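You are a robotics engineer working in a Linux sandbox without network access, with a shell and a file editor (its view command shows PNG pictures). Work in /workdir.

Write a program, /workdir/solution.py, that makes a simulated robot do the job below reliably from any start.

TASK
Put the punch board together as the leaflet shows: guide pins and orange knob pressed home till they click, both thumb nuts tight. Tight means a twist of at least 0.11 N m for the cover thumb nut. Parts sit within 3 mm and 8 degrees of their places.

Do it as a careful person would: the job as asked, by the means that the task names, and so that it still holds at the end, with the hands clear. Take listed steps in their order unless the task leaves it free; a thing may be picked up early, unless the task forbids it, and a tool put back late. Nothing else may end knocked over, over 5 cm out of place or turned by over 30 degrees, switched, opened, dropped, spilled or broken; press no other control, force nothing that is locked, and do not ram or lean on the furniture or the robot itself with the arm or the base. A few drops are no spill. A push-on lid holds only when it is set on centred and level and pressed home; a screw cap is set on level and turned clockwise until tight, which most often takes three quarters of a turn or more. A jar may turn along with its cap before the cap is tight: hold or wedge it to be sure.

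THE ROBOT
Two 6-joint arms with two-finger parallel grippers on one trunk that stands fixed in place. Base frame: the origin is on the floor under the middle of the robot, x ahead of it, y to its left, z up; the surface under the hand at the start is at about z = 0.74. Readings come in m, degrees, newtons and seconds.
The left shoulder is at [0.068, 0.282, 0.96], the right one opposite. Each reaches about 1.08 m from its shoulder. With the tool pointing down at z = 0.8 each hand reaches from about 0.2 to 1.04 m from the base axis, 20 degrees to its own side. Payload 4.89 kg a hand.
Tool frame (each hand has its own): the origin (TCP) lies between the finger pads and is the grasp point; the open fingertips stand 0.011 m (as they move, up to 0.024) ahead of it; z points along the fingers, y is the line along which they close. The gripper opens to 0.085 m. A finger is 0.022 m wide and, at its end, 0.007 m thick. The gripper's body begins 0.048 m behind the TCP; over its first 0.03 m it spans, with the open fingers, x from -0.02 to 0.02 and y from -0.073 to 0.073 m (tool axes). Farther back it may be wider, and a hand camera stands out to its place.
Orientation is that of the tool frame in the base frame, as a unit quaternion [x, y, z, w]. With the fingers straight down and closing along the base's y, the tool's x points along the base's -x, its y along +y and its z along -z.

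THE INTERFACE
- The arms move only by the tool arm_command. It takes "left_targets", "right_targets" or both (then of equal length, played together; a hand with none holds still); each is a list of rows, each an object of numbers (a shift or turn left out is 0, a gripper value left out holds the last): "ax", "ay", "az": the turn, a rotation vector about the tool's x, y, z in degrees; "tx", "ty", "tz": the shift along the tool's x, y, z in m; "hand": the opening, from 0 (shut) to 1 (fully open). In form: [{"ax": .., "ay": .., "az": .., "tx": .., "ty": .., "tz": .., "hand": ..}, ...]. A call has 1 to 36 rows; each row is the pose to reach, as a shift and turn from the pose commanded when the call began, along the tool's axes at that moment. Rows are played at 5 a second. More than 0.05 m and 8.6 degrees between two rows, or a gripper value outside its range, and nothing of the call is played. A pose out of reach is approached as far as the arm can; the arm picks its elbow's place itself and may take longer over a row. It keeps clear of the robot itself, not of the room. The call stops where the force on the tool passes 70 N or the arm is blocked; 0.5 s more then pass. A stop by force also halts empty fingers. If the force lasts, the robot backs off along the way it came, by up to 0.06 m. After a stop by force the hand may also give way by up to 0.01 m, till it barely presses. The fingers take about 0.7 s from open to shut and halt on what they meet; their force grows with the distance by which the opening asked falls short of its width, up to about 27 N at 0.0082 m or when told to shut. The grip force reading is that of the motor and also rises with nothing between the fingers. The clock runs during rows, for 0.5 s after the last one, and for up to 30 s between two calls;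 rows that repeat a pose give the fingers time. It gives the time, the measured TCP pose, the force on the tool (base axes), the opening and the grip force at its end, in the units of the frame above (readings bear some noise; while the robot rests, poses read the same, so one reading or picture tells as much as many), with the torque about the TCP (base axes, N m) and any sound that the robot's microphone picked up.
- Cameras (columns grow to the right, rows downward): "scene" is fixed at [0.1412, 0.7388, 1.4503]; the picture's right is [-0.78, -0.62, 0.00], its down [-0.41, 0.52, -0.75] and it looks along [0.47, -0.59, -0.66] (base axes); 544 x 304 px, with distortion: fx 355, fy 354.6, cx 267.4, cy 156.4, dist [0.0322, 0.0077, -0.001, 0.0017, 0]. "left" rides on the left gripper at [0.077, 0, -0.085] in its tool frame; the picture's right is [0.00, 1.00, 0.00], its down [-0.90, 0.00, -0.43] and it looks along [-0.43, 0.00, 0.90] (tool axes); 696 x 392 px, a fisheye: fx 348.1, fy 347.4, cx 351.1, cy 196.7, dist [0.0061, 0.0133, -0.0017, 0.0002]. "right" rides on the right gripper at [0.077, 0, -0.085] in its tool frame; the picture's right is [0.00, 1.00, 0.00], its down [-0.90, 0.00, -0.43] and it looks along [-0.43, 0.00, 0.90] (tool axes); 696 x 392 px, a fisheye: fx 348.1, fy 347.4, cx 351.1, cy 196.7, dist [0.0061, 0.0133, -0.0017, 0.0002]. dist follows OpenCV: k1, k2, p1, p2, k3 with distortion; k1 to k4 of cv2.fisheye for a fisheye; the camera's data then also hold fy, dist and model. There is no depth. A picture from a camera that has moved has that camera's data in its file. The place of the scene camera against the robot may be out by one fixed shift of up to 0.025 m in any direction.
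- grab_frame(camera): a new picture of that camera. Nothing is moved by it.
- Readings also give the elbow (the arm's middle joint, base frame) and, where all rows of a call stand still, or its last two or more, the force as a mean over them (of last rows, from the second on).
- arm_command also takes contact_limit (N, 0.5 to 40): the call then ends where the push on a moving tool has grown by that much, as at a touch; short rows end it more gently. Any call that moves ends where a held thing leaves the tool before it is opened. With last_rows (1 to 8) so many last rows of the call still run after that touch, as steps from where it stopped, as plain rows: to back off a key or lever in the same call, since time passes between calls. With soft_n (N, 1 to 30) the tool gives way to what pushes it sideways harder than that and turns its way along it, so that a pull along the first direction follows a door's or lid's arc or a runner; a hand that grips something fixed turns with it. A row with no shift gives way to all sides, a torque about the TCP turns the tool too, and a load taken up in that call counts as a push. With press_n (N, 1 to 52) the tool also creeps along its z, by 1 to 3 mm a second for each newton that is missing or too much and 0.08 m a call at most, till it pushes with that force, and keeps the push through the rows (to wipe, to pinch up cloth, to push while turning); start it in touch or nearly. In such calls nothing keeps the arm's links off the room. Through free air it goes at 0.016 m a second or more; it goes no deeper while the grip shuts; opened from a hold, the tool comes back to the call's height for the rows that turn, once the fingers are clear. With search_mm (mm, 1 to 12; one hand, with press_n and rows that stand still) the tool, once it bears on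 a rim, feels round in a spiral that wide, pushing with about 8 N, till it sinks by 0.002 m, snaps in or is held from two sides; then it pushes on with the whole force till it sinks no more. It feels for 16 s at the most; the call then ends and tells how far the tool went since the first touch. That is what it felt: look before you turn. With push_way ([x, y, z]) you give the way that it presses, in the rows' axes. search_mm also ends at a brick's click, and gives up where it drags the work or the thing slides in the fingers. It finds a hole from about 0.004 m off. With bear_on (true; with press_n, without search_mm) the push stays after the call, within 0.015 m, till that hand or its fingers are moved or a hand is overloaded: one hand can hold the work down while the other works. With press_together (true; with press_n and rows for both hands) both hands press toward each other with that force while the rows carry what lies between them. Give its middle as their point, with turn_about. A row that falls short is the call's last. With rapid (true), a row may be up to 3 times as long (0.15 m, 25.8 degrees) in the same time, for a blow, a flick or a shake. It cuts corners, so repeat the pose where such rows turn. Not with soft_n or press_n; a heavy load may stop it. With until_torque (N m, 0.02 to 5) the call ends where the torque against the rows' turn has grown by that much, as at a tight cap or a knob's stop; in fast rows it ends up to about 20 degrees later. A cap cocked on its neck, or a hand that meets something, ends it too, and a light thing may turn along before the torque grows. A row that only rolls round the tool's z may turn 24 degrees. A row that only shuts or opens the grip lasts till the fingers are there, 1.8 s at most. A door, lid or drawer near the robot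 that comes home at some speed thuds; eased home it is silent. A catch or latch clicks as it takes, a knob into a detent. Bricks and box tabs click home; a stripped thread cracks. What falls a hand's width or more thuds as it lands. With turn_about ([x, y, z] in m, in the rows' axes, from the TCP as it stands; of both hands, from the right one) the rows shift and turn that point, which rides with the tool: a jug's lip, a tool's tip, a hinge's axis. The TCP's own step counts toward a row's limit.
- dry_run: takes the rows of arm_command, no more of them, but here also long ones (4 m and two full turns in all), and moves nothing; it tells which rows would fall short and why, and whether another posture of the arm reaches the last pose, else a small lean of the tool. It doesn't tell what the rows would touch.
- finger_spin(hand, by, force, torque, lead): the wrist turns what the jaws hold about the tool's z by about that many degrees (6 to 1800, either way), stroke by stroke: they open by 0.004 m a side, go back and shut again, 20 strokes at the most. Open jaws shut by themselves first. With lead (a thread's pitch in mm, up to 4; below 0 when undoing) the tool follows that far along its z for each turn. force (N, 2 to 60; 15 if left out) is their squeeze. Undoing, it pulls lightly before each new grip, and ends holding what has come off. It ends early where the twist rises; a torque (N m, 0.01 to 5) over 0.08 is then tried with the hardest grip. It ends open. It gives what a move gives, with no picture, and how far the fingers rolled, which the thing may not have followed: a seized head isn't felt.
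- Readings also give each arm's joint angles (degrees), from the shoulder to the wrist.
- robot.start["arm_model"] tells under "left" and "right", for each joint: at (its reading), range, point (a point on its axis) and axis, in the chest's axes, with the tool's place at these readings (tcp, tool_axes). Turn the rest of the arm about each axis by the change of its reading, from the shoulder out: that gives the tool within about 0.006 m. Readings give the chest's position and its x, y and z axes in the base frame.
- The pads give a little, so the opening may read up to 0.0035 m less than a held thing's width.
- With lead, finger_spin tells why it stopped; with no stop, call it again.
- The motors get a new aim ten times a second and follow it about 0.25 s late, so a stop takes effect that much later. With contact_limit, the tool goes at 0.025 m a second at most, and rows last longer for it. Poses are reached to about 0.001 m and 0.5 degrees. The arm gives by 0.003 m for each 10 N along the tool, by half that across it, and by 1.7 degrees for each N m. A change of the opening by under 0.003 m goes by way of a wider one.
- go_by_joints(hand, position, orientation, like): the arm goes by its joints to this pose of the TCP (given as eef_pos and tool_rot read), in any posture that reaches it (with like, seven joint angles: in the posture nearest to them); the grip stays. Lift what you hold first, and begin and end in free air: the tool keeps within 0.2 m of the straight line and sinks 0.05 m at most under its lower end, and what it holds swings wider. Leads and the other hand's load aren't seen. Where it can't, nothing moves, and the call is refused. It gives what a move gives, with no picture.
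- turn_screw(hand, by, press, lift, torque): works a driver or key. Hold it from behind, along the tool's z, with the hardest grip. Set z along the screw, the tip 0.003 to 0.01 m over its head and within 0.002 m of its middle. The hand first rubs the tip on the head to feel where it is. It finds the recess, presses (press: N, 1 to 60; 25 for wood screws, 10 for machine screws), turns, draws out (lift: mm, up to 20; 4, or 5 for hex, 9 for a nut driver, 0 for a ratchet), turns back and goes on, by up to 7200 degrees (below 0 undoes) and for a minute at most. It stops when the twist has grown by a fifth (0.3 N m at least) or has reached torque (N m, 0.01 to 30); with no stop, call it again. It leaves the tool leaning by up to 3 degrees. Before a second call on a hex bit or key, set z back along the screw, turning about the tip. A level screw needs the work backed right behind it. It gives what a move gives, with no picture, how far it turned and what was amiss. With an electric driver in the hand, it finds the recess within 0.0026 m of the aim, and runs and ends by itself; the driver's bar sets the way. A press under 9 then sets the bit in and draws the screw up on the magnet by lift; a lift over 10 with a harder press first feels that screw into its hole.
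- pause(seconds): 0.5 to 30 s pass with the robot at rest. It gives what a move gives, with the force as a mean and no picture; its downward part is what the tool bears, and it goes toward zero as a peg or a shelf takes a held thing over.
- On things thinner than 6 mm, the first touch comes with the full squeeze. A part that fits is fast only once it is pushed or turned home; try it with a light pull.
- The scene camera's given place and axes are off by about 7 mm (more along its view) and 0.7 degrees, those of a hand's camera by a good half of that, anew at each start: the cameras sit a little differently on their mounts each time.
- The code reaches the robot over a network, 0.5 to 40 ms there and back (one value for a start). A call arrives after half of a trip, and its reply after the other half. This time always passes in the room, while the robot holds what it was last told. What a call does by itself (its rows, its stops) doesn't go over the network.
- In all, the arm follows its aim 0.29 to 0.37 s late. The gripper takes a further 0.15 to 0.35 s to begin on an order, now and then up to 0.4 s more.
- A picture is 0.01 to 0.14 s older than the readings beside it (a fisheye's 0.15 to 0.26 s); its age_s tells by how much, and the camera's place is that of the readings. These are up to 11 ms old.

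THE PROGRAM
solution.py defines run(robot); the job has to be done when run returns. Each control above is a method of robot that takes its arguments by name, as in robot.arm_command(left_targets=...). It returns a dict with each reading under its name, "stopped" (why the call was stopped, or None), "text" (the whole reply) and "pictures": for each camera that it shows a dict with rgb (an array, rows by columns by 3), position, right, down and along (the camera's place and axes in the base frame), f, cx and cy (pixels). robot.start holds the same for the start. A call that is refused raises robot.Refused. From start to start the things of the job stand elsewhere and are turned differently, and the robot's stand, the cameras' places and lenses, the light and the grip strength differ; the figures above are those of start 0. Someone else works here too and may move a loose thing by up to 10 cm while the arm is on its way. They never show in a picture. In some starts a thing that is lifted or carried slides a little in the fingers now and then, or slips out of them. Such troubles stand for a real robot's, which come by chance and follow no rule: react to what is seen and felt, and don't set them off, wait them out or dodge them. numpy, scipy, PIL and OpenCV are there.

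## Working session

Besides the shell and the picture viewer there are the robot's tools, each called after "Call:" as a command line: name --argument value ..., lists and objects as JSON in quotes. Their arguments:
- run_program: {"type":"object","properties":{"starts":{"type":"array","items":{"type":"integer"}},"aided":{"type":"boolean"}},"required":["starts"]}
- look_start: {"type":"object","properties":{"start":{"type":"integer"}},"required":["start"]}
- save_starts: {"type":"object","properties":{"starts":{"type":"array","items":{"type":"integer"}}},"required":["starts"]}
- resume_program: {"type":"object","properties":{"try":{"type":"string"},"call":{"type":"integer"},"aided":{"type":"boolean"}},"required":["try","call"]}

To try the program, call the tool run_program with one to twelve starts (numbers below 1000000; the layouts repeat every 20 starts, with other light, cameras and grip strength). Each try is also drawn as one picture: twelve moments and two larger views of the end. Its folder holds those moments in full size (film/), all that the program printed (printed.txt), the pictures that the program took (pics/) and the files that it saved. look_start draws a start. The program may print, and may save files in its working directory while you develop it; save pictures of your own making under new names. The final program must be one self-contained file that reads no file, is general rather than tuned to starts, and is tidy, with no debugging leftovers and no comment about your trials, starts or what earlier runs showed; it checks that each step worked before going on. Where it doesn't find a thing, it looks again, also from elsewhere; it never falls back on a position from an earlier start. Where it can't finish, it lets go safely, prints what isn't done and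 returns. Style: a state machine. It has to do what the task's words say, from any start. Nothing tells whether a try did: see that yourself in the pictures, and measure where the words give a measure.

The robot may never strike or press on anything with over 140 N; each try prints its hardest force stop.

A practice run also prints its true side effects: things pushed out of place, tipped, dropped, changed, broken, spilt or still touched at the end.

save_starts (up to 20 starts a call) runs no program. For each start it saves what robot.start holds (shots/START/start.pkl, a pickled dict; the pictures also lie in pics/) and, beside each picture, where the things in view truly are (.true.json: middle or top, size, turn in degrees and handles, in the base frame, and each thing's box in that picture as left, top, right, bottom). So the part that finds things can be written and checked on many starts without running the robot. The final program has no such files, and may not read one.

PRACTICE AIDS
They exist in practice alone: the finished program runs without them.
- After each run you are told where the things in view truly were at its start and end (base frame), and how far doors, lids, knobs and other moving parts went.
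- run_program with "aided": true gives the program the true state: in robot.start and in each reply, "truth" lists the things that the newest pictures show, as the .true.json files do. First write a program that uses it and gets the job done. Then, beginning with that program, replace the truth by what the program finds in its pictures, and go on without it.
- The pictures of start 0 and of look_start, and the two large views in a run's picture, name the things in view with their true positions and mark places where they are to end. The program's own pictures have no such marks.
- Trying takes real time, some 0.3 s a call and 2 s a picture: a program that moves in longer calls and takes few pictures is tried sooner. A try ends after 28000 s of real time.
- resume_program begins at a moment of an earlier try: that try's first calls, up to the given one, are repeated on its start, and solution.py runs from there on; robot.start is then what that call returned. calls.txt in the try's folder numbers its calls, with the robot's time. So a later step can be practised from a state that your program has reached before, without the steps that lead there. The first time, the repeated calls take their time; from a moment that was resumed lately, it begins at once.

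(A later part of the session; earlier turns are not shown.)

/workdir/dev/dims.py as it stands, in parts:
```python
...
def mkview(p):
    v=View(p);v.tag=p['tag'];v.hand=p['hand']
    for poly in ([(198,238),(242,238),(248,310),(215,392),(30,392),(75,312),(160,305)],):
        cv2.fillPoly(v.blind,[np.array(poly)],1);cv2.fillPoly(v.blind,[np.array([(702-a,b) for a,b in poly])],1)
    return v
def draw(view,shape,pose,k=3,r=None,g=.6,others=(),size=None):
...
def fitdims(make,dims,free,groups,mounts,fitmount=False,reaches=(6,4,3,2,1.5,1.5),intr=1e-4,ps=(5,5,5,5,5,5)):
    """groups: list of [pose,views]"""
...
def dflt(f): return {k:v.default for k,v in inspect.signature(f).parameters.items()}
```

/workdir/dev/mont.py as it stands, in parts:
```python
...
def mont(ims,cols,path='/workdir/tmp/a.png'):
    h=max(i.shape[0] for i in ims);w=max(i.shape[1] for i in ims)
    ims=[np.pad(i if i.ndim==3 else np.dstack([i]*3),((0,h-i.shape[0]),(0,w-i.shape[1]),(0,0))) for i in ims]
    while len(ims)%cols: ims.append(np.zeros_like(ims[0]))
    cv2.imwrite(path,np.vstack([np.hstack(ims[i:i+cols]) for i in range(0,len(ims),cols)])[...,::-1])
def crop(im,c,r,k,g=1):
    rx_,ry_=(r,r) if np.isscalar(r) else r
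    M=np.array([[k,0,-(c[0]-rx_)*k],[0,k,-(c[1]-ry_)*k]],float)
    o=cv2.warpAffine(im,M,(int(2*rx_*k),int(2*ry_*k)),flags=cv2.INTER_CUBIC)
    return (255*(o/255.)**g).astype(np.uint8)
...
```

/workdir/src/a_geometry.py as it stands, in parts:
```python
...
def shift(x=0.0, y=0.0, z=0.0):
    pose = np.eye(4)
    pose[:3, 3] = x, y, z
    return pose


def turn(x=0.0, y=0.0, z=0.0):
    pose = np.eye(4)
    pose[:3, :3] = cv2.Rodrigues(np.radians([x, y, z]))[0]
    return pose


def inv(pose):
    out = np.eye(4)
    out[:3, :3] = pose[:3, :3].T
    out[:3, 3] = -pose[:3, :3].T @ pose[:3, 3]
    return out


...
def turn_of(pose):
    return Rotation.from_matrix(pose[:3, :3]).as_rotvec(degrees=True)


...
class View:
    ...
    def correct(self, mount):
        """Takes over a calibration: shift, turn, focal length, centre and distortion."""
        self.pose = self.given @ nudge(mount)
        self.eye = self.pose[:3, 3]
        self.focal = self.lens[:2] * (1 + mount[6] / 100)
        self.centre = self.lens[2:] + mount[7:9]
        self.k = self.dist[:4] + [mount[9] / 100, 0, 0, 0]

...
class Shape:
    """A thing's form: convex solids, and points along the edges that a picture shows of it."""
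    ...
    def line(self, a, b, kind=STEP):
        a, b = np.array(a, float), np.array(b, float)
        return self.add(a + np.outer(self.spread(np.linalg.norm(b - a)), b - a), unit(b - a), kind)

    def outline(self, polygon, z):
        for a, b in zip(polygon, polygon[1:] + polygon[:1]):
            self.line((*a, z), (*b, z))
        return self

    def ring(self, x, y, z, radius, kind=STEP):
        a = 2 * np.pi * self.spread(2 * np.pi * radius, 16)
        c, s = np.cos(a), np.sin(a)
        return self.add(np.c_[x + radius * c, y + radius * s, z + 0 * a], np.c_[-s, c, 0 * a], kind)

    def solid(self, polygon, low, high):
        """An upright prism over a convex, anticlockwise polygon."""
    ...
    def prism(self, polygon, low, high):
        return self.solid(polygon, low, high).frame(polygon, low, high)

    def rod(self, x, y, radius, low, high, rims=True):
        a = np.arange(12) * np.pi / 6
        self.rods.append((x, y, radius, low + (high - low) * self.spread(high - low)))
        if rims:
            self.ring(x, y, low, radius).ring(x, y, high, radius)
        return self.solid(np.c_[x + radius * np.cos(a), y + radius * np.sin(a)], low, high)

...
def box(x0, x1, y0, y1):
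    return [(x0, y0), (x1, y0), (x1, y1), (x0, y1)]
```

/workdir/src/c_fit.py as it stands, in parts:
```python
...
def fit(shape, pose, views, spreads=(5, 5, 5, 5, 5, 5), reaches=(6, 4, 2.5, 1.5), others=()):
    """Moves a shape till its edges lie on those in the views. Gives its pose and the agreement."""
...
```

Call:
run_program --starts '[9]'

```text
start 9: the program ran to its end; ended at 252 s after 159 calls; force stops 0; side effects: none; picture: runs/005_start9/film.png
truly, at the start (base frame, m): punch board base middle [0.74, -0.061, 0.772], turned -86.0 degrees; die block middle [0.538, -0.114, 0.747], turned -172.0 degrees; coil spring middle [0.523, 0.127, 0.747], turned 82.0 degrees; inch fence middle [0.748, 0.37, 0.75], turned -43.0 degrees; coil spring middle [0.646, 0.223, 0.753], turned -42.0 degrees; centimetre fence middle [0.556, 0.358, 0.75], turned -41.0 degrees; notch punch middle [0.963, -0.443, 0.751], turned -147.0 degrees; head cover middle [0.825, -0.3, 0.761], turned 8.0 degrees; brown scoring stylus middle [0.78, -0.48, 0.8], turned -90.0 degrees; cover thumb nut middle [0.727, -0.481, 0.753], turned 2.0 degrees; cover thumb nut middle [0.588, -0.178, 0.747], turned -111.0 degrees; orange push knob middle [0.537, -0.592, 0.753], turned 88.0 degrees; second punch parts board middle [0.695, -0.385, 0.754], turned -90.0 degrees; first punch parts board middle [0.695, 0.234, 0.749], turned -88.0 degrees
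truly, at the end (base frame, m): punch board base middle [0.74, -0.061, 0.772], turned -86.0 degrees; die block middle [0.538, -0.114, 0.747], turned -172.0 degrees; coil spring middle [0.523, 0.127, 0.747], turned 82.0 degrees; inch fence middle [0.748, 0.37, 0.75], turned -43.0 degrees; coil spring middle [0.646, 0.223, 0.753], turned -42.0 degrees; centimetre fence middle [0.556, 0.358, 0.75], turned -41.0 degrees; notch punch middle [0.963, -0.443, 0.751], turned -147.0 degrees; head cover middle [0.825, -0.3, 0.761], turned 8.0 degrees; brown scoring stylus middle [0.78, -0.48, 0.8], turned -90.0 degrees; guide pin middle [0.622, 0.327, 0.765], turned -88.0 degrees; guide pin middle [0.623, 0.277, 0.765], turned -88.0 degrees; cover thumb nut middle [0.727, -0.481, 0.753], turned 2.0 degrees; cover thumb nut middle [0.588, -0.178, 0.747], turned -111.0 degrees; orange push knob middle [0.537, -0.592, 0.753], turned 88.0 degrees; second punch parts board middle [0.695, -0.385, 0.754], turned -90.0 degrees; first punch parts board middle [0.695, 0.234, 0.749], turned -88.0 degrees
0.085 0.0853 0.0 146.3
0.06 0.0598 0.0 148.8
0.045 0.0453 0.1 151.1
0.025 0.0253 0.0 153.3
0.01 0.01 0.0 155.7
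0 0.0001 16.6 157.9
STOP stopped in row 8 (right hand): the force on the tool changed by as much as was asked; the commanded pose now lies on the row's line, as far along as the tool got
0 [0.5943, -0.6212, 0.7641] [0.0, 0.0, 1.3] 161.9
STOP stopped in row 14 (right hand): the force on the tool changed by as much as was asked; the commanded pose now lies on the row's line, as far along as the tool got
0.025 [0.6196, -0.6008, 0.7641] [0.2, 0.1, 0.8] 167.2
STOP stopped in row 17 (right hand): the force on the tool changed by as much as was asked; the commanded pose now lies on the row's line, as far along as the tool got
0.05 [0.6209, -0.6, 0.7613] [0.4, 0.6, 0.9] 173.0
STOP stopped in row 28 (right hand): the force on the tool changed by as much as was asked; the commanded pose now lies on the row's line, as far along as the tool got
0.085 [0.6197, -0.6001, 0.751] [-0.6, -0.5, 0.3] 181.1
t: 181.1
left_eef_pos: [0.6363, 0.3177, 1.0704]
left_tool_rot: [-0.001, 1.0, 0.0, 0.0]
left_force: [0.7, -0.4, -0.2]
left_moment: [0.03, 0.01, 0.01]
left_width: 0.0854
left_grip_force: 0.1
left_joint angles: [-3.2, 11.2, 0.0, 88.2, 99.4, 90.0, -3.1]
left_elbow: [0.1414, 0.418, 1.3778]
right_eef_pos: [0.6197, -0.6001, 0.751]
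right_tool_rot: [0.705, 0.71, 0.0, 0.0]
right_force: [-0.6, -0.5, 0.3]
right_moment: [-0.01, 0.05, 0.0]
right_width: 0.0854
right_grip_force: 0.7
right_joint angles: [-31.0, 34.6, 0.0, 109.3, 143.9, 90.0, 58.6]
right_elbow: [0.2715, -0.5387, 1.3099]
right joints allow a turn about the tool's z of: [110.0, -230.0]
chest position: [-0.0, 0.0001, 0.96]
chest axes: [[1.0, 0.0, 0.0], [0.0, 1.0, 0.0], [0.0, 0.0, 1.0]]
stopped in row 28 (right hand): the force on the tool changed by as much as was asked; the commanded pose now lies on the row's line, as far along as the tool got
268.28767251968384
```

```bash
cd /workdir; cat runs/005_start9/printed.txt
```

```text
0.085 0.0853 0.0 146.3
0.06 0.0598 0.0 148.8
0.045 0.0453 0.1 151.1
0.025 0.0253 0.0 153.3
0.01 0.01 0.0 155.7
0 0.0001 16.6 157.9
STOP stopped in row 8 (right hand): the force on the tool changed by as much as was asked; the commanded pose now lies on the row's line, as far along as the tool got
0 [0.5943, -0.6212, 0.7641] [0.0, 0.0, 1.3] 161.9
STOP stopped in row 14 (right hand): the force on the tool changed by as much as was asked; the commanded pose now lies on the row's line, as far along as the tool got
0.025 [0.6196, -0.6008, 0.7641] [0.2, 0.1, 0.8] 167.2
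STOP stopped in row 17 (right hand): the force on the tool changed by as much as was asked; the commanded pose now lies on the row's line, as far along as the tool got
0.05 [0.6209, -0.6, 0.7613] [0.4, 0.6, 0.9] 173.0
STOP stopped in row 28 (right hand): the force on the tool changed by as much as was asked; the commanded pose now lies on the row's line, as far along as the tool got
0.085 [0.6197, -0.6001, 0.751] [-0.6, -0.5, 0.3] 181.1
t: 181.1
left_eef_pos: [0.6363, 0.3177, 1.0704]
left_tool_rot: [-0.001, 1.0, 0.0, 0.0]
left_force: [0.7, -0.4, -0.2]
left_moment: [0.03, 0.01, 0.01]
left_width: 0.0854
left_grip_force: 0.1
left_joint angles: [-3.2, 11.2, 0.0, 88.2, 99.4, 90.0, -3.1]
left_elbow: [0.1414, 0.418, 1.3778]
right_eef_pos: [0.6197, -0.6001, 0.751]
right_tool_rot: [0.705, 0.71, 0.0, 0.0]
right_force: [-0.6, -0.5, 0.3]
right_moment: [-0.01, 0.05, 0.0]
right_width: 0.0854
right_grip_force: 0.7
right_joint angles: [-31.0, 34.6, 0.0, 109.3, 143.9, 90.0, 58.6]
right_elbow: [0.2715, -0.5387, 1.3099]
right joints allow a turn about the tool's z of: [110.0, -230.0]
chest position: [-0.0, 0.0001, 0.96]
chest axes: [[1.0, 0.0, 0.0], [0.0, 1.0, 0.0], [0.0, 0.0, 1.0]]
stopped in row 28 (right hand): the force on the tool changed by as much as was asked; the commanded pose now lies on the row's line, as far along as the tool got
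268.28767251968384
```

```bash
cd /workdir; cat >> dev/dims.py <<'E'
MOUNT=shift(77,0,-85);MOUNT[:3,:3]=Rotation.from_matrix(np.array([[0,1,0],[-0.9026,0,-0.4305],[-0.4305,0,0.9026]]).T).as_matrix()
def T4(t):
    T=shift(*t[0]*1000);T[:3,:3]=t[1];return T
def load(run,src='tcp'):
    V=[]
    for p in pickle.load(open(f'/workdir/runs/{run}/log.pkl','rb')):
        v=mkview(p);v.p=p;v.tool=T4(p['tcp']);v.cam=v.given
        if src!='cam': v.given=T4(p[src])@MOUNT
        v.correct(np.zeros(10));V.append(v)
    return V
BD=dict(W=129.7,H=93.8,top=10,py=44,ph=25,pd=5,sz=64,hh=9.8,hz=31.5,hx=112,px=117,sc=1.4,d0=13.8,d1=-76,cr=3.9,hr=7.2,cy=-71.1)
E
python3 - <<'E'
import sys;sys.path.insert(0,'dev')
from dims import *
np.set_printoptions(suppress=True,linewidth=200)
V=load('005_start9')
for v in V:
    if v.tag.startswith('cal'):
        c=T4(v.p['cmd']);k=v.cam@inv(MOUNT)
        print(v.hand[0],(v.tool-c)[:3,3].round(2),turn_of(v.tool@inv(c)).round(2),'|',(k-c)[:3,3].round(2),turn_of(k@inv(c)).round(2),'|',(k-v.tool)[:3,3].round(2),(np.array(v.p['r'].get(v.hand+'_eef_pos',[0,0,0]))*1000-v.tool[:3,3]).round(1))
print(V[0].p['r'].keys())
for src in('tcp','cam','cmd'):
  for h in ('right','left'):
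    print('==',src,h)
    vs=[v for v in load('005_start9',src) if v.tag=='cal' and v.hand==h]
    m={h:pickle.load(open('tmp/m9.pkl','rb'))[h]}
    sh,P,d,m=fitdims(base,BD,[],[[shift(740.7,-60,740)@turn(z=-85.4),vs]],m,True,(5,3,2,1.5),intr=3)
    E=[]
    for v in vs:
        q,a=fit(sh,P[0],[v],(5,5,5,.001,.001,5),(2,1.5));E.append(np.r_[q[:3,3]-P[0][:3,3],turn_of(inv(P[0])@q)[2]])
    print(np.std(E,0).round(3))
E
```

```text
r [-19.05 -43.1   10.84] [ 0.14 -3.8   0.09] | [-18.8  -42.3   11.67] [ 0.19 -3.69  0.06] | [0.25 0.79 0.83] [-800.2  102.7 -930.1]
r [-16.69 -44.1    4.42] [-0.09 -3.65 -0.13] | [-15.77 -43.29   5.12] [-0.   -3.63 -0.22] | [0.92 0.8  0.7 ] [-691.1  103.7 -885.3]
r [-17.44 -44.28   8.08] [-0.05 -3.67 -0.17] | [-16.67 -43.41   8.93] [ 0.02 -3.7  -0.22] | [0.77 0.87 0.85] [-749.4  163.4 -885.6]
r [-15.74 -44.01   8.78] [ 0.18 -3.81  0.08] | [-15.17 -43.38   9.55] [ 0.28 -3.78  0.04] | [0.57 0.63 0.77] [-751.1   44.1 -886.3]
r [-15.03 -43.43   8.31] [-0.11 -3.44 -0.04] | [-14.38 -42.44   8.99] [-0.03 -3.41 -0.25] | [0.65 0.98 0.68] [-748.1   94.3 -861.5]
r [-17.02 -43.84   5.15] [-0.01 -3.45  0.  ] | [-16.53 -42.94   6.14] [ 0.06 -3.43 -0.06] | [0.49 0.9  0.99] [-698.9   66.5 -904.5]
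r [-20.23 -43.71   8.71] [ 0.1  -3.63  0.2 ] | [-19.85 -42.8    9.58] [ 0.16 -3.67  0.11] | [0.39 0.91 0.87] [-754.9   61.6 -952.5]
r [-14.23 -43.3    8.02] [ 0.11 -3.55 -0.11] | [-13.82 -42.6    8.74] [ 0.18 -3.4  -0.19] | [0.41 0.69 0.72] [-758.4  102.9 -851.8]
r [-15.35 -43.77   6.91] [-0.04 -3.86 -0.04] | [-14.85 -43.23   7.75] [ 0.14 -3.77 -0.17] | [0.5  0.54 0.84] [-738.2   85.8 -877.5]
r [-16.63 -43.47   6.57] [ 0.16 -3.77  0.1 ] | [-16.5  -42.33   7.2 ] [ 0.19 -3.76  0.06] | [0.13 1.14 0.63] [-727.8  116.1 -896. ]
r [-16.63 -43.47   6.57] [ 0.16 -3.77  0.1 ] | [-16.51 -42.25   7.11] [ 0.19 -3.75  0.06] | [0.12 1.22 0.54] [-727.8  116.1 -896. ]
l [-45.45  91.5   36.04] [-0.22 -6.24  0.05] | [-46.21  92.24  35.03] [-0.14 -6.17  0.01] | [-0.76  0.74 -1.01] [-773.8  -31.9 -955.3]
l [-41.39  90.5   25.32] [-0.11 -6.02 -0.02] | [-41.85  90.97  24.31] [-0.06 -5.96 -0.16] | [-0.46  0.46 -1.01] [-666.4  -30.9 -906.2]
l [-40.94  91.12  31.28] [-0.18 -6.14 -0.13] | [-41.56  91.77  29.98] [-0.11 -6.1  -0.18] | [-0.62  0.65 -1.3 ] [-725.9   28.  -908.8]
l [-41.34  90.89  30.98] [-0.18 -6.17  0.03] | [-41.86  91.66  29.95] [-0.11 -6.13 -0.04] | [-0.52  0.77 -1.03] [-725.5  -90.8 -908.5]
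l [-38.63  90.77  31.01] [-0.23 -6.47  0.09] | [-39.32  91.6   30.1 ] [-0.17 -6.46  0.02] | [-0.69  0.83 -0.91] [-724.5  -39.9 -884.2]
l [-43.52  91.36  26.35] [ 0.13 -6.17 -0.05] | [-44.23  92.11  25.5 ] [ 0.17 -6.14 -0.15] | [-0.71  0.76 -0.85] [-672.4  -68.7 -925.7]
l [-49.33  91.09  31.61] [-0.05 -6.15 -0.05] | [-50.08  91.72  30.74] [ 0.05 -6.14 -0.12] | [-0.74  0.63 -0.87] [-725.8  -73.2 -975.4]
l [-37.53  91.2   32.52] [-0.11 -6.19 -0.11] | [-38.04  91.78  31.28] [-0.   -6.09 -0.22] | [-0.51  0.58 -1.24] [-735.1  -31.6 -876.3]
l [-40.55  91.03  29.51] [-0.02 -6.4   0.3 ] | [-41.26  91.57  28.25] [ 0.15 -6.26  0.14] | [-0.71  0.55 -1.26] [-713.   -49.  -900.1]
l [-42.23  91.43  28.97] [-0.12 -6.09  0.39] | [-43.03  91.88  27.71] [-0.01 -6.06  0.24] | [-0.81  0.45 -1.26] [-702.2  -18.8 -918.4]
l [-42.23  91.43  28.97] [-0.12 -6.09  0.39] | [-43.04  91.87  27.72] [-0.02 -6.05  0.24] | [-0.82  0.44 -1.25] [-702.2  -18.8 -918.4]
dict_keys(['stopped', 'text', 'taken'])
== tcp right
med 0.197 agree [0.86, 0.87, 0.83, 0.85, 0.86, 0.9, 0.87, 0.84, 0.83, 0.91]
{}
[740.31 -60.98 739.99] [-85.48  -0.    -0.01]
{'right': [-0.23, 1.1, 0.66, -0.3, 0.1, 0.1, 0.39, -0.98, -1.1, -0.23]}
[0.125 0.117 0.202 0.056]
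== tcp left
med 0.252 agree [0.79, 0.81, 0.79, 0.81, 0.81, 0.8, 0.8, 0.82, 0.74, 0.79]
{}
[740.33 -60.97 740.4 ] [-85.49  -0.01  -0.05]
{'left': [-0.56, 0.34, -3.49, -0.03, -0.35, 0.38, -0.04, 1.74, -1.4, -0.05]}
[0.129 0.255 0.204 0.028]
== cam right
med 0.206 agree [0.84, 0.86, 0.83, 0.83, 0.88, 0.9, 0.88, 0.83, 0.85, 0.9]
{}
[740.85 -59.81 741.43] [-85.83   0.16  -0.06]
{'right': [0.06, 1.35, 0.0, -0.29, 0.01, 0.38, 0.4, -1.11, -1.03, -0.23]}
[0.138 0.145 0.223 0.015]
== cam left
med 0.231 agree [0.76, 0.81, 0.78, 0.82, 0.82, 0.83, 0.8, 0.83, 0.81, 0.83]
{}
[738.98 -60.02 738.96] [-85.8    0.19  -0.07]
{'left': [-0.36, 0.18, -4.13, -0.23, -0.62, 0.59, 0.19, 0.42, -0.3, -0.1]}
[0.17  0.213 0.188 0.027]
== cmd right
med 0.897 agree [0.09, 0.12, 0.17, 0.18, 0.11, 0.13, 0.1, 0.12, 0.23, 0.08]
{}
[741.81 -60.18 741.47] [-85.79   0.22  -0.24]
{'right': [-1.84, 1.16, -2.7, -0.54, 0.66, 0.23, 2.02, -0.03, 0.34, 0.48]}
[0.372 0.288 0.597 0.203]
== cmd left
med 0.884 agree [0.09, 0.1, 0.09, 0.12, 0.12, 0.15, 0.1, 0.07, 0.11, 0.07]
{}
[741.24 -59.93 738.3 ] [-85.17  -0.09  -0.96]
{'left': [-0.85, -2.29, -9.86, -1.11, -0.4, -0.26, 3.41, -0.24, 1.85, -0.8]}
[0.183 0.157 0.576 0.158]
```

```bash
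cd /workdir; cat >> dev/dims.py <<'E'
def die(W=24,H=24,y0=-2,z1=5,z2=15,hx=13,hy=11,hr=3.5,ty=-16,tx=14):
    s=Shape().solid(box(-W,W,-H,H),0,z1).solid(box(-W,W,y0,H),0,z2)
    s.outline(box(-W,W,-H,H),0).outline(box(-W,W,-H,y0),z1).outline(box(-W,W,y0,H),z2)
    for g in(-1,1):
        s.line((g*W,-H,0),(g*W,-H,z1)).line((g*W,y0,z1),(g*W,y0,z2)).line((g*W,H,0),(g*W,H,z2)).ring(g*hx,hy,z2,hr).line((0,ty,z1),(g*tx,y0,z1))
    return s
def punch(W=22,y1=10.5,y0=-10.5,z0=20,z1=28,w=15,yf=-27,hx=13,hr=3.5,sy=-15,sr=5,sz=36,by=-28,bx=11,bm=-17,bb=-6,bz=0):
    s=Shape().prism(box(-W,W,y0,y1),z0,z1).prism(box(-w,w,yf,y0),z0,z1).rod(0,sy,sr,z1,sz).prism([(0,by),(bx,bm),(0,bb),(-bx,bm)],bz,z0)
    return s.ring(-hx,0,z1,hr).ring(hx,0,z1,hr)
def cover(W=62,H=26,z0=31,z1=34,hx=50,hy=10,hr=4,ky=-5,kr=16.5):
    s=Shape(2).prism(box(-W,W,-H,H),z0,z1).ring(-hx,hy,z1,hr).ring(hx,hy,z1,hr).ring(0,ky,z1,kr)
    return s
def fence(W=51.5,H=13,z=10,a=-29,b=38,ra=3.8,rb=3.7,ya=0,yb=0):
    return Shape(2).prism(box(-W,W,-H,H),0,z).ring(a,ya,z,ra).ring(b,yb,z,rb)
def allviews():
    V=load('004_start9')+load('005_start9');m=pickle.load(open('/workdir/tmp/m9t.pkl','rb'))
    for v in V: v.correct(m[v.hand])
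    return (lambda *t:[v for v in V if v.tag in t]),m
np.set_printoptions(suppress=True,linewidth=200)
E
python3 - <<'E'
import sys;sys.path.insert(0,'dev')
from dims import *
V=load('004_start9')+load('005_start9')
vs=[v for v in V if v.tag in('base','pocket','holder','peg','cal')]
m={'right': np.array([-0.23, 1.1, 0.66, -0.3, 0.1, 0.1, 0.39, -0.98, -1.1, -0.23]),'left': np.array([-0.56, 0.34, -3.49, -0.03, -0.35, 0.38, -0.04, 1.74, -1.4, -0.05])}
d=dflt(base);d.update(BD)
sh,P,d,m=fitdims(base,d,[k for k in d if k not in('sb','pz')],[[shift(740.3,-61,740)@turn(z=-85.5),vs]],m,True,(3,2,1.5),intr=3,ps=(5,5,.001,.001,.001,2))
pickle.dump(m,open('tmp/m9t.pkl','wb'))
g,m=allviews()
mont([crop(v.rgb,(351,162),80,2.2,.5) for v in g('punch')[4:]]+[crop(v.rgb,(351,162),125,1.408,.45) for v in g('cover')[4:]]+[crop(v.rgb,(351,162),125,1.408,.6) for v in g('stylus')[4:5]]+[crop(v.rgb,(351,162),40,4.4,.7) for v in g('spring')[4:6]+g('nut')[4:]]+[crop(v.rgb,(351,162),80,2.2,.6) for v in g('pins')[4:5]+g('knob')[4:]],5)
E
```

```text
med 0.212 agree [0.88, 0.88, 0.87, 0.86, 0.88, 0.88, 0.84, 0.78, 0.87, 0.85, 0.85, 0.76, 0.76, 0.85, 0.82, 0.84, 0.88, 0.86, 0.81, 0.85, 0.87, 0.9, 0.87, 0.85, 0.86, 0.91, 0.78, 0.82, 0.8, 0.79, 0.83, 0.83, 0.81, 0.82, 0.7, 0.81]
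{'W': 129.78, 'H': 93.92, 'top': 10.06, 'py': 43.76, 'ph': 25.04, 'pd': 5.88, 'sx': 50.0, 'sy': 54.93, 'sr': 3.0, 'sz': 64.12, 'sc': 1.42, 'px': 116.97, 'pr': 2.98, 'hx': 111.91, 'hy': 82.85, 'hh': 9.77, 'hz': 31.9, 'hr': 7.18, 'dy': 15.95, 'l0': 25.37, 'ls': 25.41, 'cy': -71.19, 'cr': 3.9, 'd0': 13.95, 'd1': -76.09}
[740.44 -60.95 740.  ] [-85.5   0.   -0. ]
{'left': [-0.85, 0.3, -3.94, -0.11, -0.38, 0.38, 0.14, 1.21, -0.89, -0.12], 'right': [-0.35, 1.27, 0.74, -0.37, -0.08, 0.11, 0.32, -2.23, -0.51, -0.31]}
```

View /workdir/tmp/a.png

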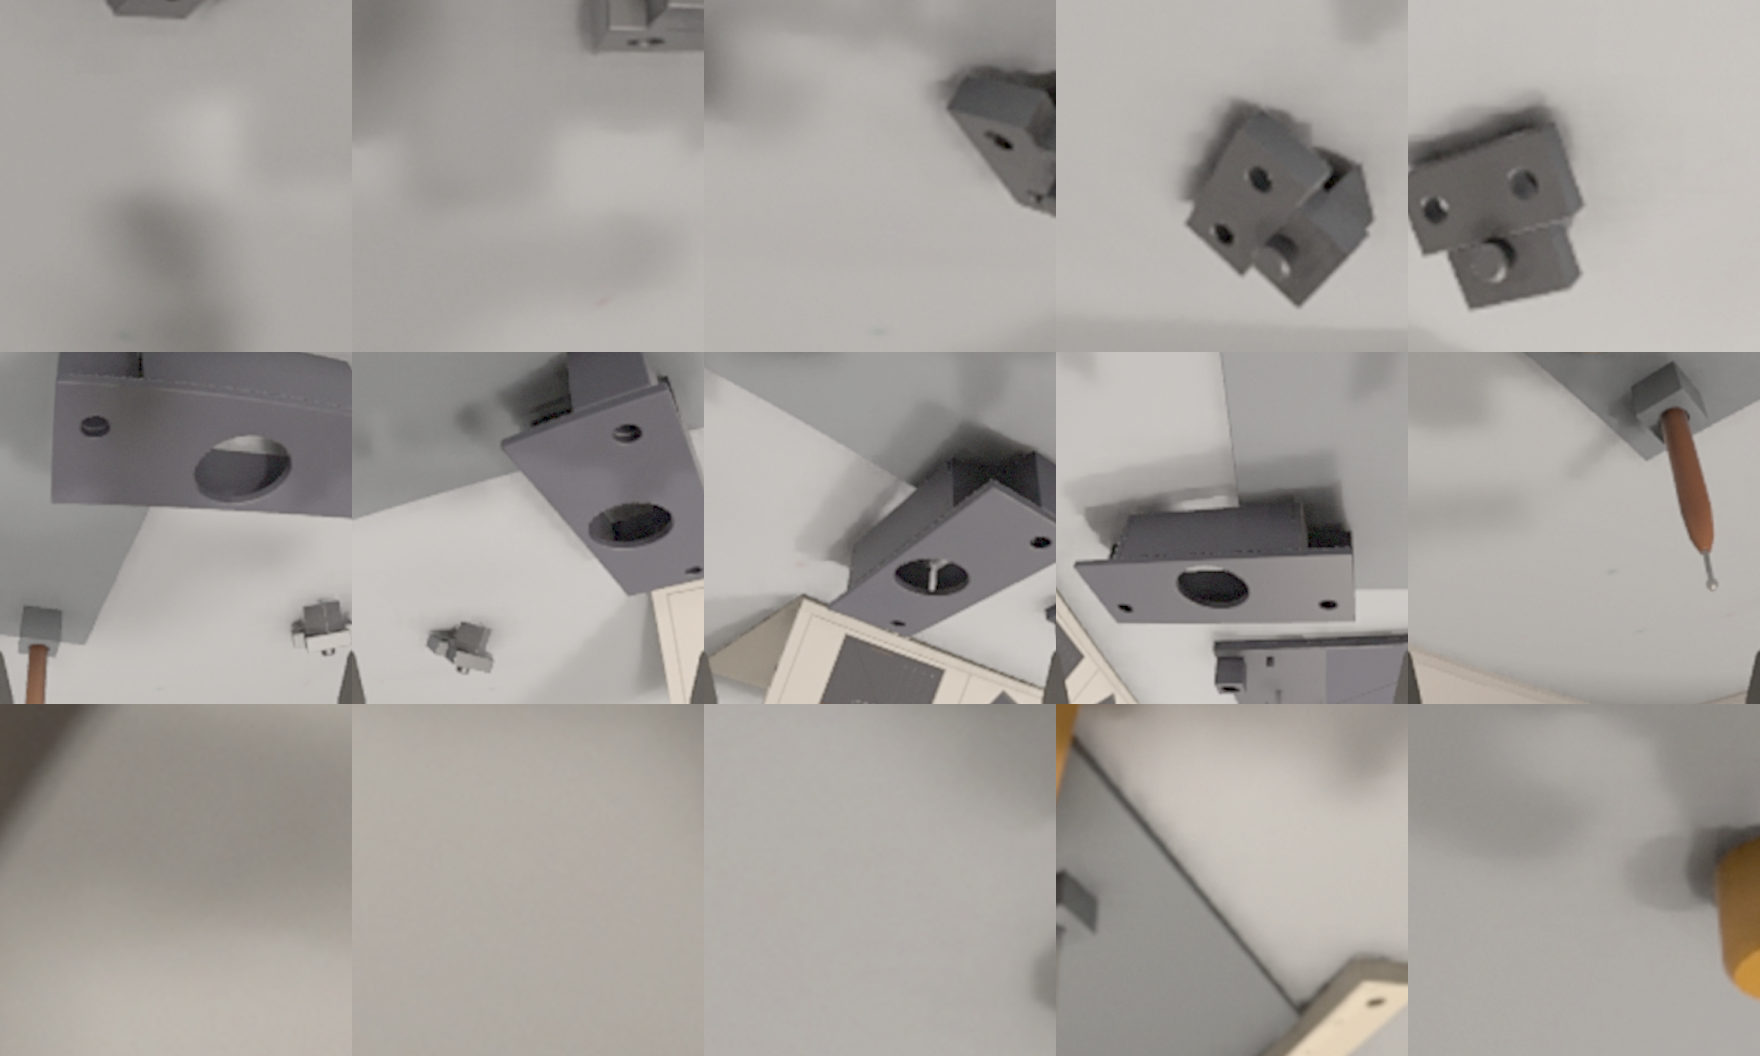

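```bash
cd /workdir; python3 - <<'E'
import sys;sys.path.insert(0,'dev')
from dims import *
g,m=allviews()
def go(f,pose,vs,skip=(),**kw):
    d=dflt(f);d.update(kw);print('==',f.__name__)
    pose,a=fit(f(**d),pose,vs,reaches=(8,6,4,3))
    sh,P,d,_=fitdims(f,d,[k for k in d if k not in skip],[[pose,vs]],m)
    return sh,P[0]
ims=[]
sh,P=go(die,shift(538,-114,740)@turn(z=-172),g('die'));ims+=[draw(v,sh,P,size=360) for v in g('die')[4:]]
sh,P=go(fence,shift(556,358,745)@turn(z=-41)@turn(y=-6),g('cm'))
sh,P=go(fence,shift(748,370,745)@turn(z=137)@turn(y=7),g('inch'))
sh,P=go(cover,shift(825,-300,761)@turn(z=8)@turn(y=4)@shift(z=-17),g('cover'),('z1',));ims+=[draw(v,sh,P,size=360,r=130,g=.45) for v in g('cover')[4:]]
sh,P=go(punch,shift(963,-443,751)@turn(z=-147)@turn(x=-36)@shift(0,9,-18),g('punch'),('z1',));ims+=[draw(v,sh,P,size=360,g=.5) for v in g('punch')]
mont(ims,5)
E
```

```text
== die
med 0.268 agree [0.69, 0.71, 0.81, 0.77, 0.83, 0.81]
{'W': 23.86, 'H': 23.9, 'y0': -2.04, 'z1': 3.86, 'z2': 13.78, 'hx': 12.96, 'hy': 10.81, 'hr': 3.51, 'ty': -17.3, 'tx': 14.25}
[ 538.02 -114.34  740.98] [-171.59    0.25    0.07]
== fence
med 0.209 agree [0.91, 0.75, 0.85, 0.81]
{'W': 51.09, 'H': 12.8, 'z': 9.82, 'a': -28.61, 'b': 38.42, 'ra': 4.08, 'rb': 3.89, 'ya': 0.11, 'yb': 0.1}
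[556.29 357.67 744.68] [-41.1   -3.86   3.64]
== fence
med 0.214 agree [0.66, 0.84, 0.88, 0.77]
{'W': 51.34, 'H': 12.8, 'z': 8.86, 'a': -28.64, 'b': 38.52, 'ra': 4.03, 'rb': 3.84, 'ya': 0.03, 'yb': -0.01}
[748.04 369.8  746.21] [136.98   4.93   4.8 ]
== cover
med 0.24 agree [0.86, 0.8, 0.71, 0.75, 0.73, 0.87, 0.8, 0.83]
{'W': 61.96, 'H': 25.83, 'z0': 30.66, 'hx': 49.96, 'hy': 10.01, 'hr': 4.56, 'ky': -4.9, 'kr': 16.74}
[ 823.71 -299.64  743.67] [8.28 3.45 1.91]
== punch
med 0.315 agree [0.75, 0.77, 0.66, 0.8, 0.72, 0.71, 0.69, 0.62, 0.76]
{'W': 21.97, 'y1': 10.94, 'y0': -10.55, 'z0': 18.15, 'w': 14.93, 'yf': -27.78, 'hx': 13.1, 'hr': 3.7, 'sy': -14.85, 'sr': 5.0, 'sz': 34.42, 'by': -26.89, 'bx': 12.05, 'bm': -14.6, 'bb': -5.56, 'bz': -0.87}
[ 961.29 -439.85  731.88] [-146.5    -0.01  -36.17]
```

View /workdir/tmp/a.png

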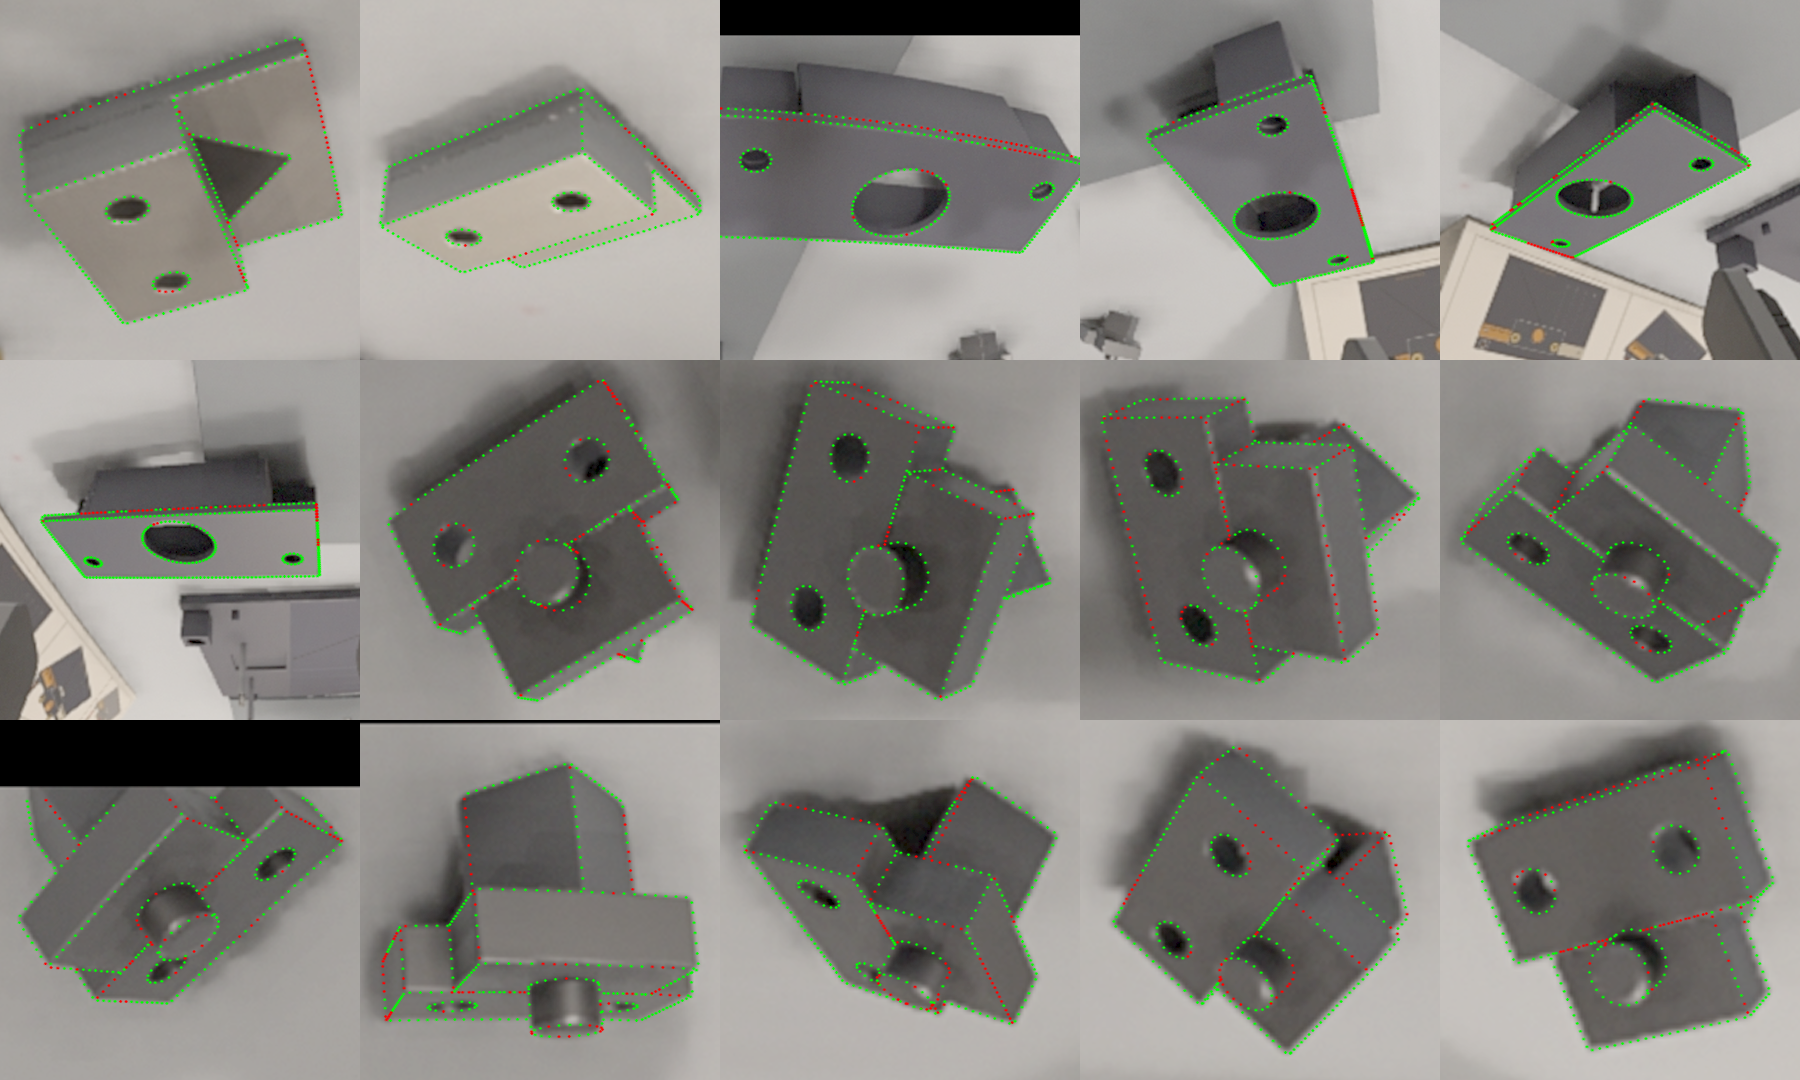

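```bash
cd /workdir; cat > dev/d2.py <<'E'
import sys;sys.path.insert(0,'dev')
from dims import *
g,m=allviews()
def go(f,pose,vs,skip=(),ps=(5,5,5,5,5,5),**kw):
    d=dflt(f);d.update(kw);print('==',f.__name__)
    pose,a=fit(f(**d),pose,vs,ps,reaches=(6,4,3))
    sh,P,d,_=fitdims(f,d,[k for k in d if k not in skip],[[pose,vs]],m,ps=ps)
    return sh,P[0]
def punch(W=22,y1=11,y0=-10.7,z0=19,z1=29,zf=29,zg=19,w=15,yf=-28,hx=13,hr=3.7,sy=-15,sr=5,sz=35.5,by=-27,bx=12,bm=-14.6,bz=0):
    s=Shape().prism(box(-W,W,y0,y1),z0,z1).prism(box(-w,w,yf,y0),zg,zf).rod(0,sy,sr,zf,sz).prism([(0,by),(bx,bm),(-bx,bm)],bz,zg)
    return s.ring(-hx,0,z1,hr).ring(hx,0,z1,hr)
def cover(W=62,H=26,z0=30.7,z1=34,hx=50,hy=10,hr=4.5,ky=-5,kr=16.7,px0=39,px1=61,py0=-1,py1=21,pz=0,bw=38,by=26,bz=0,fw=38,fy=-26,fz=0):
    s=Shape(2).prism(box(-W,W,-H,H),z0,z1).ring(-hx,hy,z1,hr).ring(hx,hy,z1,hr).ring(0,ky,z1,kr)
    s.prism(box(px0,px1,py0,py1),pz,z0).prism(box(-px1,-px0,py0,py1),pz,z0).prism(box(-bw,bw,by-3,by),bz,z0).prism(box(-fw,fw,fy,fy+3),fz,z0)
    return s
def nut(r=11,z=14,hr=3.2): return Shape(1.2).rod(0,0,r,0,z).ring(0,0,z,hr)
def knob(r=15,z1=22,z=26,r2=13): return Shape().rod(0,0,r,0,z1).ring(0,0,z,r2)
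def spring(r=6,z=14,hr=4.5): return Shape(1).rod(0,0,r,0,z).ring(0,0,z,hr)
def pin(r=3,z=38,z1=36,r2=1.4,b=9,bz=12,hr=3.6): return Shape(1).rod(0,0,r,bz,z1,False).ring(0,0,z,r2).prism(box(-b,b,-b,b),0,bz).ring(0,0,bz,hr)
def stylus(r=5,ra=5.5,rb=5.8,z1=75,z2=92,rt=1,rk=1.8,zk=105,b=11,bz=20,hr=7): return Shape().rod(0,0,r,bz,40,False).rod(0,0,ra,40,55,False).rod(0,0,rb,55,z1,False).rod(0,0,rt,z2,103,False).ring(0,0,zk,rk).prism(box(-b,b,-b,b),0,bz).ring(0,0,bz,hr)
def block(a=20,b=11,z=19): return Shape().prism(box(-a,a,-b,b),0,z)
ims=[];F=(5,5,.001,.001,.001,3)
sh,P=go(cover,shift(823.7,-299.6,743.7)@turn(z=8.3)@turn(y=3.45)@turn(x=1.9),g('cover'),('z1',));ims+=[draw(v,sh,P,size=360,r=130,g=.4) for v in g('cover')[4:]]
sh,P=go(punch,shift(961.3,-439.85,731.9)@turn(z=-146.5)@turn(x=-36.2)@shift(z=-1),g('punch'),('z1',));ims+=[draw(v,sh,P,size=360,g=.5) for v in g('punch')[6:7]]
sh,P=go(nut,shift(588,-178,740),g('nut'),ps=F);ims+=[draw(v,sh,P,size=360) for v in g('nut')[4:]]
sh,P=go(knob,shift(537,-592,740),g('knob'),ps=F);ims+=[draw(v,sh,P,size=360) for v in g('knob')[3:]]
sh,P=go(spring,shift(523,127,740),g('spring'),ps=F);ims+=[draw(v,sh,P,size=360) for v in g('spring')[4:6]]
sh,P=go(pin,shift(623,277,746)@turn(z=-88),g('pins'),('z1',),ps=F);ims+=[draw(v,sh,P,size=360) for v in g('pins')[4:6]]
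sh,P=go(stylus,shift(780,-480,746),g('stylus'),('z1','z2'),ps=F);ims+=[draw(v,sh,P,size=360) for v in g('stylus')[4:6]]
sh,P=go(block,shift(625,-300,746)@turn(z=-90),g('block'),ps=F);ims+=[draw(v,sh,P,size=360) for v in g('block')[4:5]]
mont(ims,5)
mont([crop(v.rgb,(351,270),(300,122),1,.45) for v in g('fing')],3,'tmp/b.png')
E
python3 dev/d2.py
```

```text
== cover
med 0.23 agree [0.84, 0.79, 0.74, 0.76, 0.79, 0.82, 0.67, 0.74]
{'W': 61.96, 'H': 25.83, 'z0': 30.64, 'hx': 49.96, 'hy': 10.01, 'hr': 4.56, 'ky': -4.9, 'kr': 16.74, 'px0': 38.47, 'px1': 61.8, 'py0': -1.73, 'py1': 21.76, 'pz': 0.73, 'bw': 37.95, 'by': 25.99, 'bz': 1.62, 'fw': 40.51, 'fy': -25.35, 'fz': -2.22}
[ 823.71 -299.63  743.67] [8.28 3.45 1.92]
== punch
med 0.31 agree [0.75, 0.77, 0.66, 0.82, 0.72, 0.75, 0.69, 0.66, 0.77]
{'W': 21.97, 'y1': 10.98, 'y0': -10.58, 'z0': 19.23, 'zf': 28.92, 'zg': 19.05, 'w': 14.93, 'yf': -27.75, 'hx': 13.09, 'hr': 3.71, 'sy': -14.85, 'sr': 4.99, 'sz': 35.36, 'by': -26.81, 'bx': 12.88, 'bm': -13.37, 'bz': -0.0}
[ 960.92 -439.31  731.14] [-146.52   -0.04  -36.33]
== nut
med 0.32 agree [0.72, 0.71, 0.69, 0.73, 0.6]
{'r': 10.06, 'z': 13.94, 'hr': 3.3}
[ 587.75 -177.84  740.  ] [-2.68  0.   -0.  ]
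== knob
med 0.252 agree [0.72, 0.52, 0.71, 0.69, 0.5]
{'r': 14.93, 'z1': 21.4, 'z': 25.05, 'r2': 13.11}
[ 536.71 -592.41  740.  ] [ 0. -0.  0.]
== spring
med 0.387 agree [0.66, 0.47, 0.72, 0.35, 0.74, 0.78, 0.58]
{'r': 5.82, 'z': 13.49, 'hr': 4.96}
[523.62 127.33 740.  ] [-0.88 -0.   -0.  ]
== pin
med 0.245 agree [0.67, 0.67, 0.81, 0.69, 0.77, 0.82]
{'r': 2.99, 'z': 37.29, 'r2': 1.38, 'b': 8.86, 'bz': 12.14, 'hr': 3.79}
[623.38 277.31 746.  ] [-88.67  -0.     0.  ]
== stylus
med 0.274 agree [0.74, 0.76, 0.67, 0.64, 0.81, 0.75]
{'r': 5.93, 'ra': 5.96, 'rb': 5.94, 'rt': 1.09, 'rk': 2.24, 'zk': 104.94, 'b': 11.94, 'bz': 21.81, 'hr': 7.17}
[ 780.27 -479.65  746.  ] [-0.07  0.    0.  ]
== block
med 0.392 agree [0.1, 0.16, 0.12, 0.13, 0.14, 0.1]
{'a': 19.6, 'b': 10.13, 'z': 17.01}
[ 625.01 -299.99  746.  ] [-88.03  -0.    -0.  ]
```

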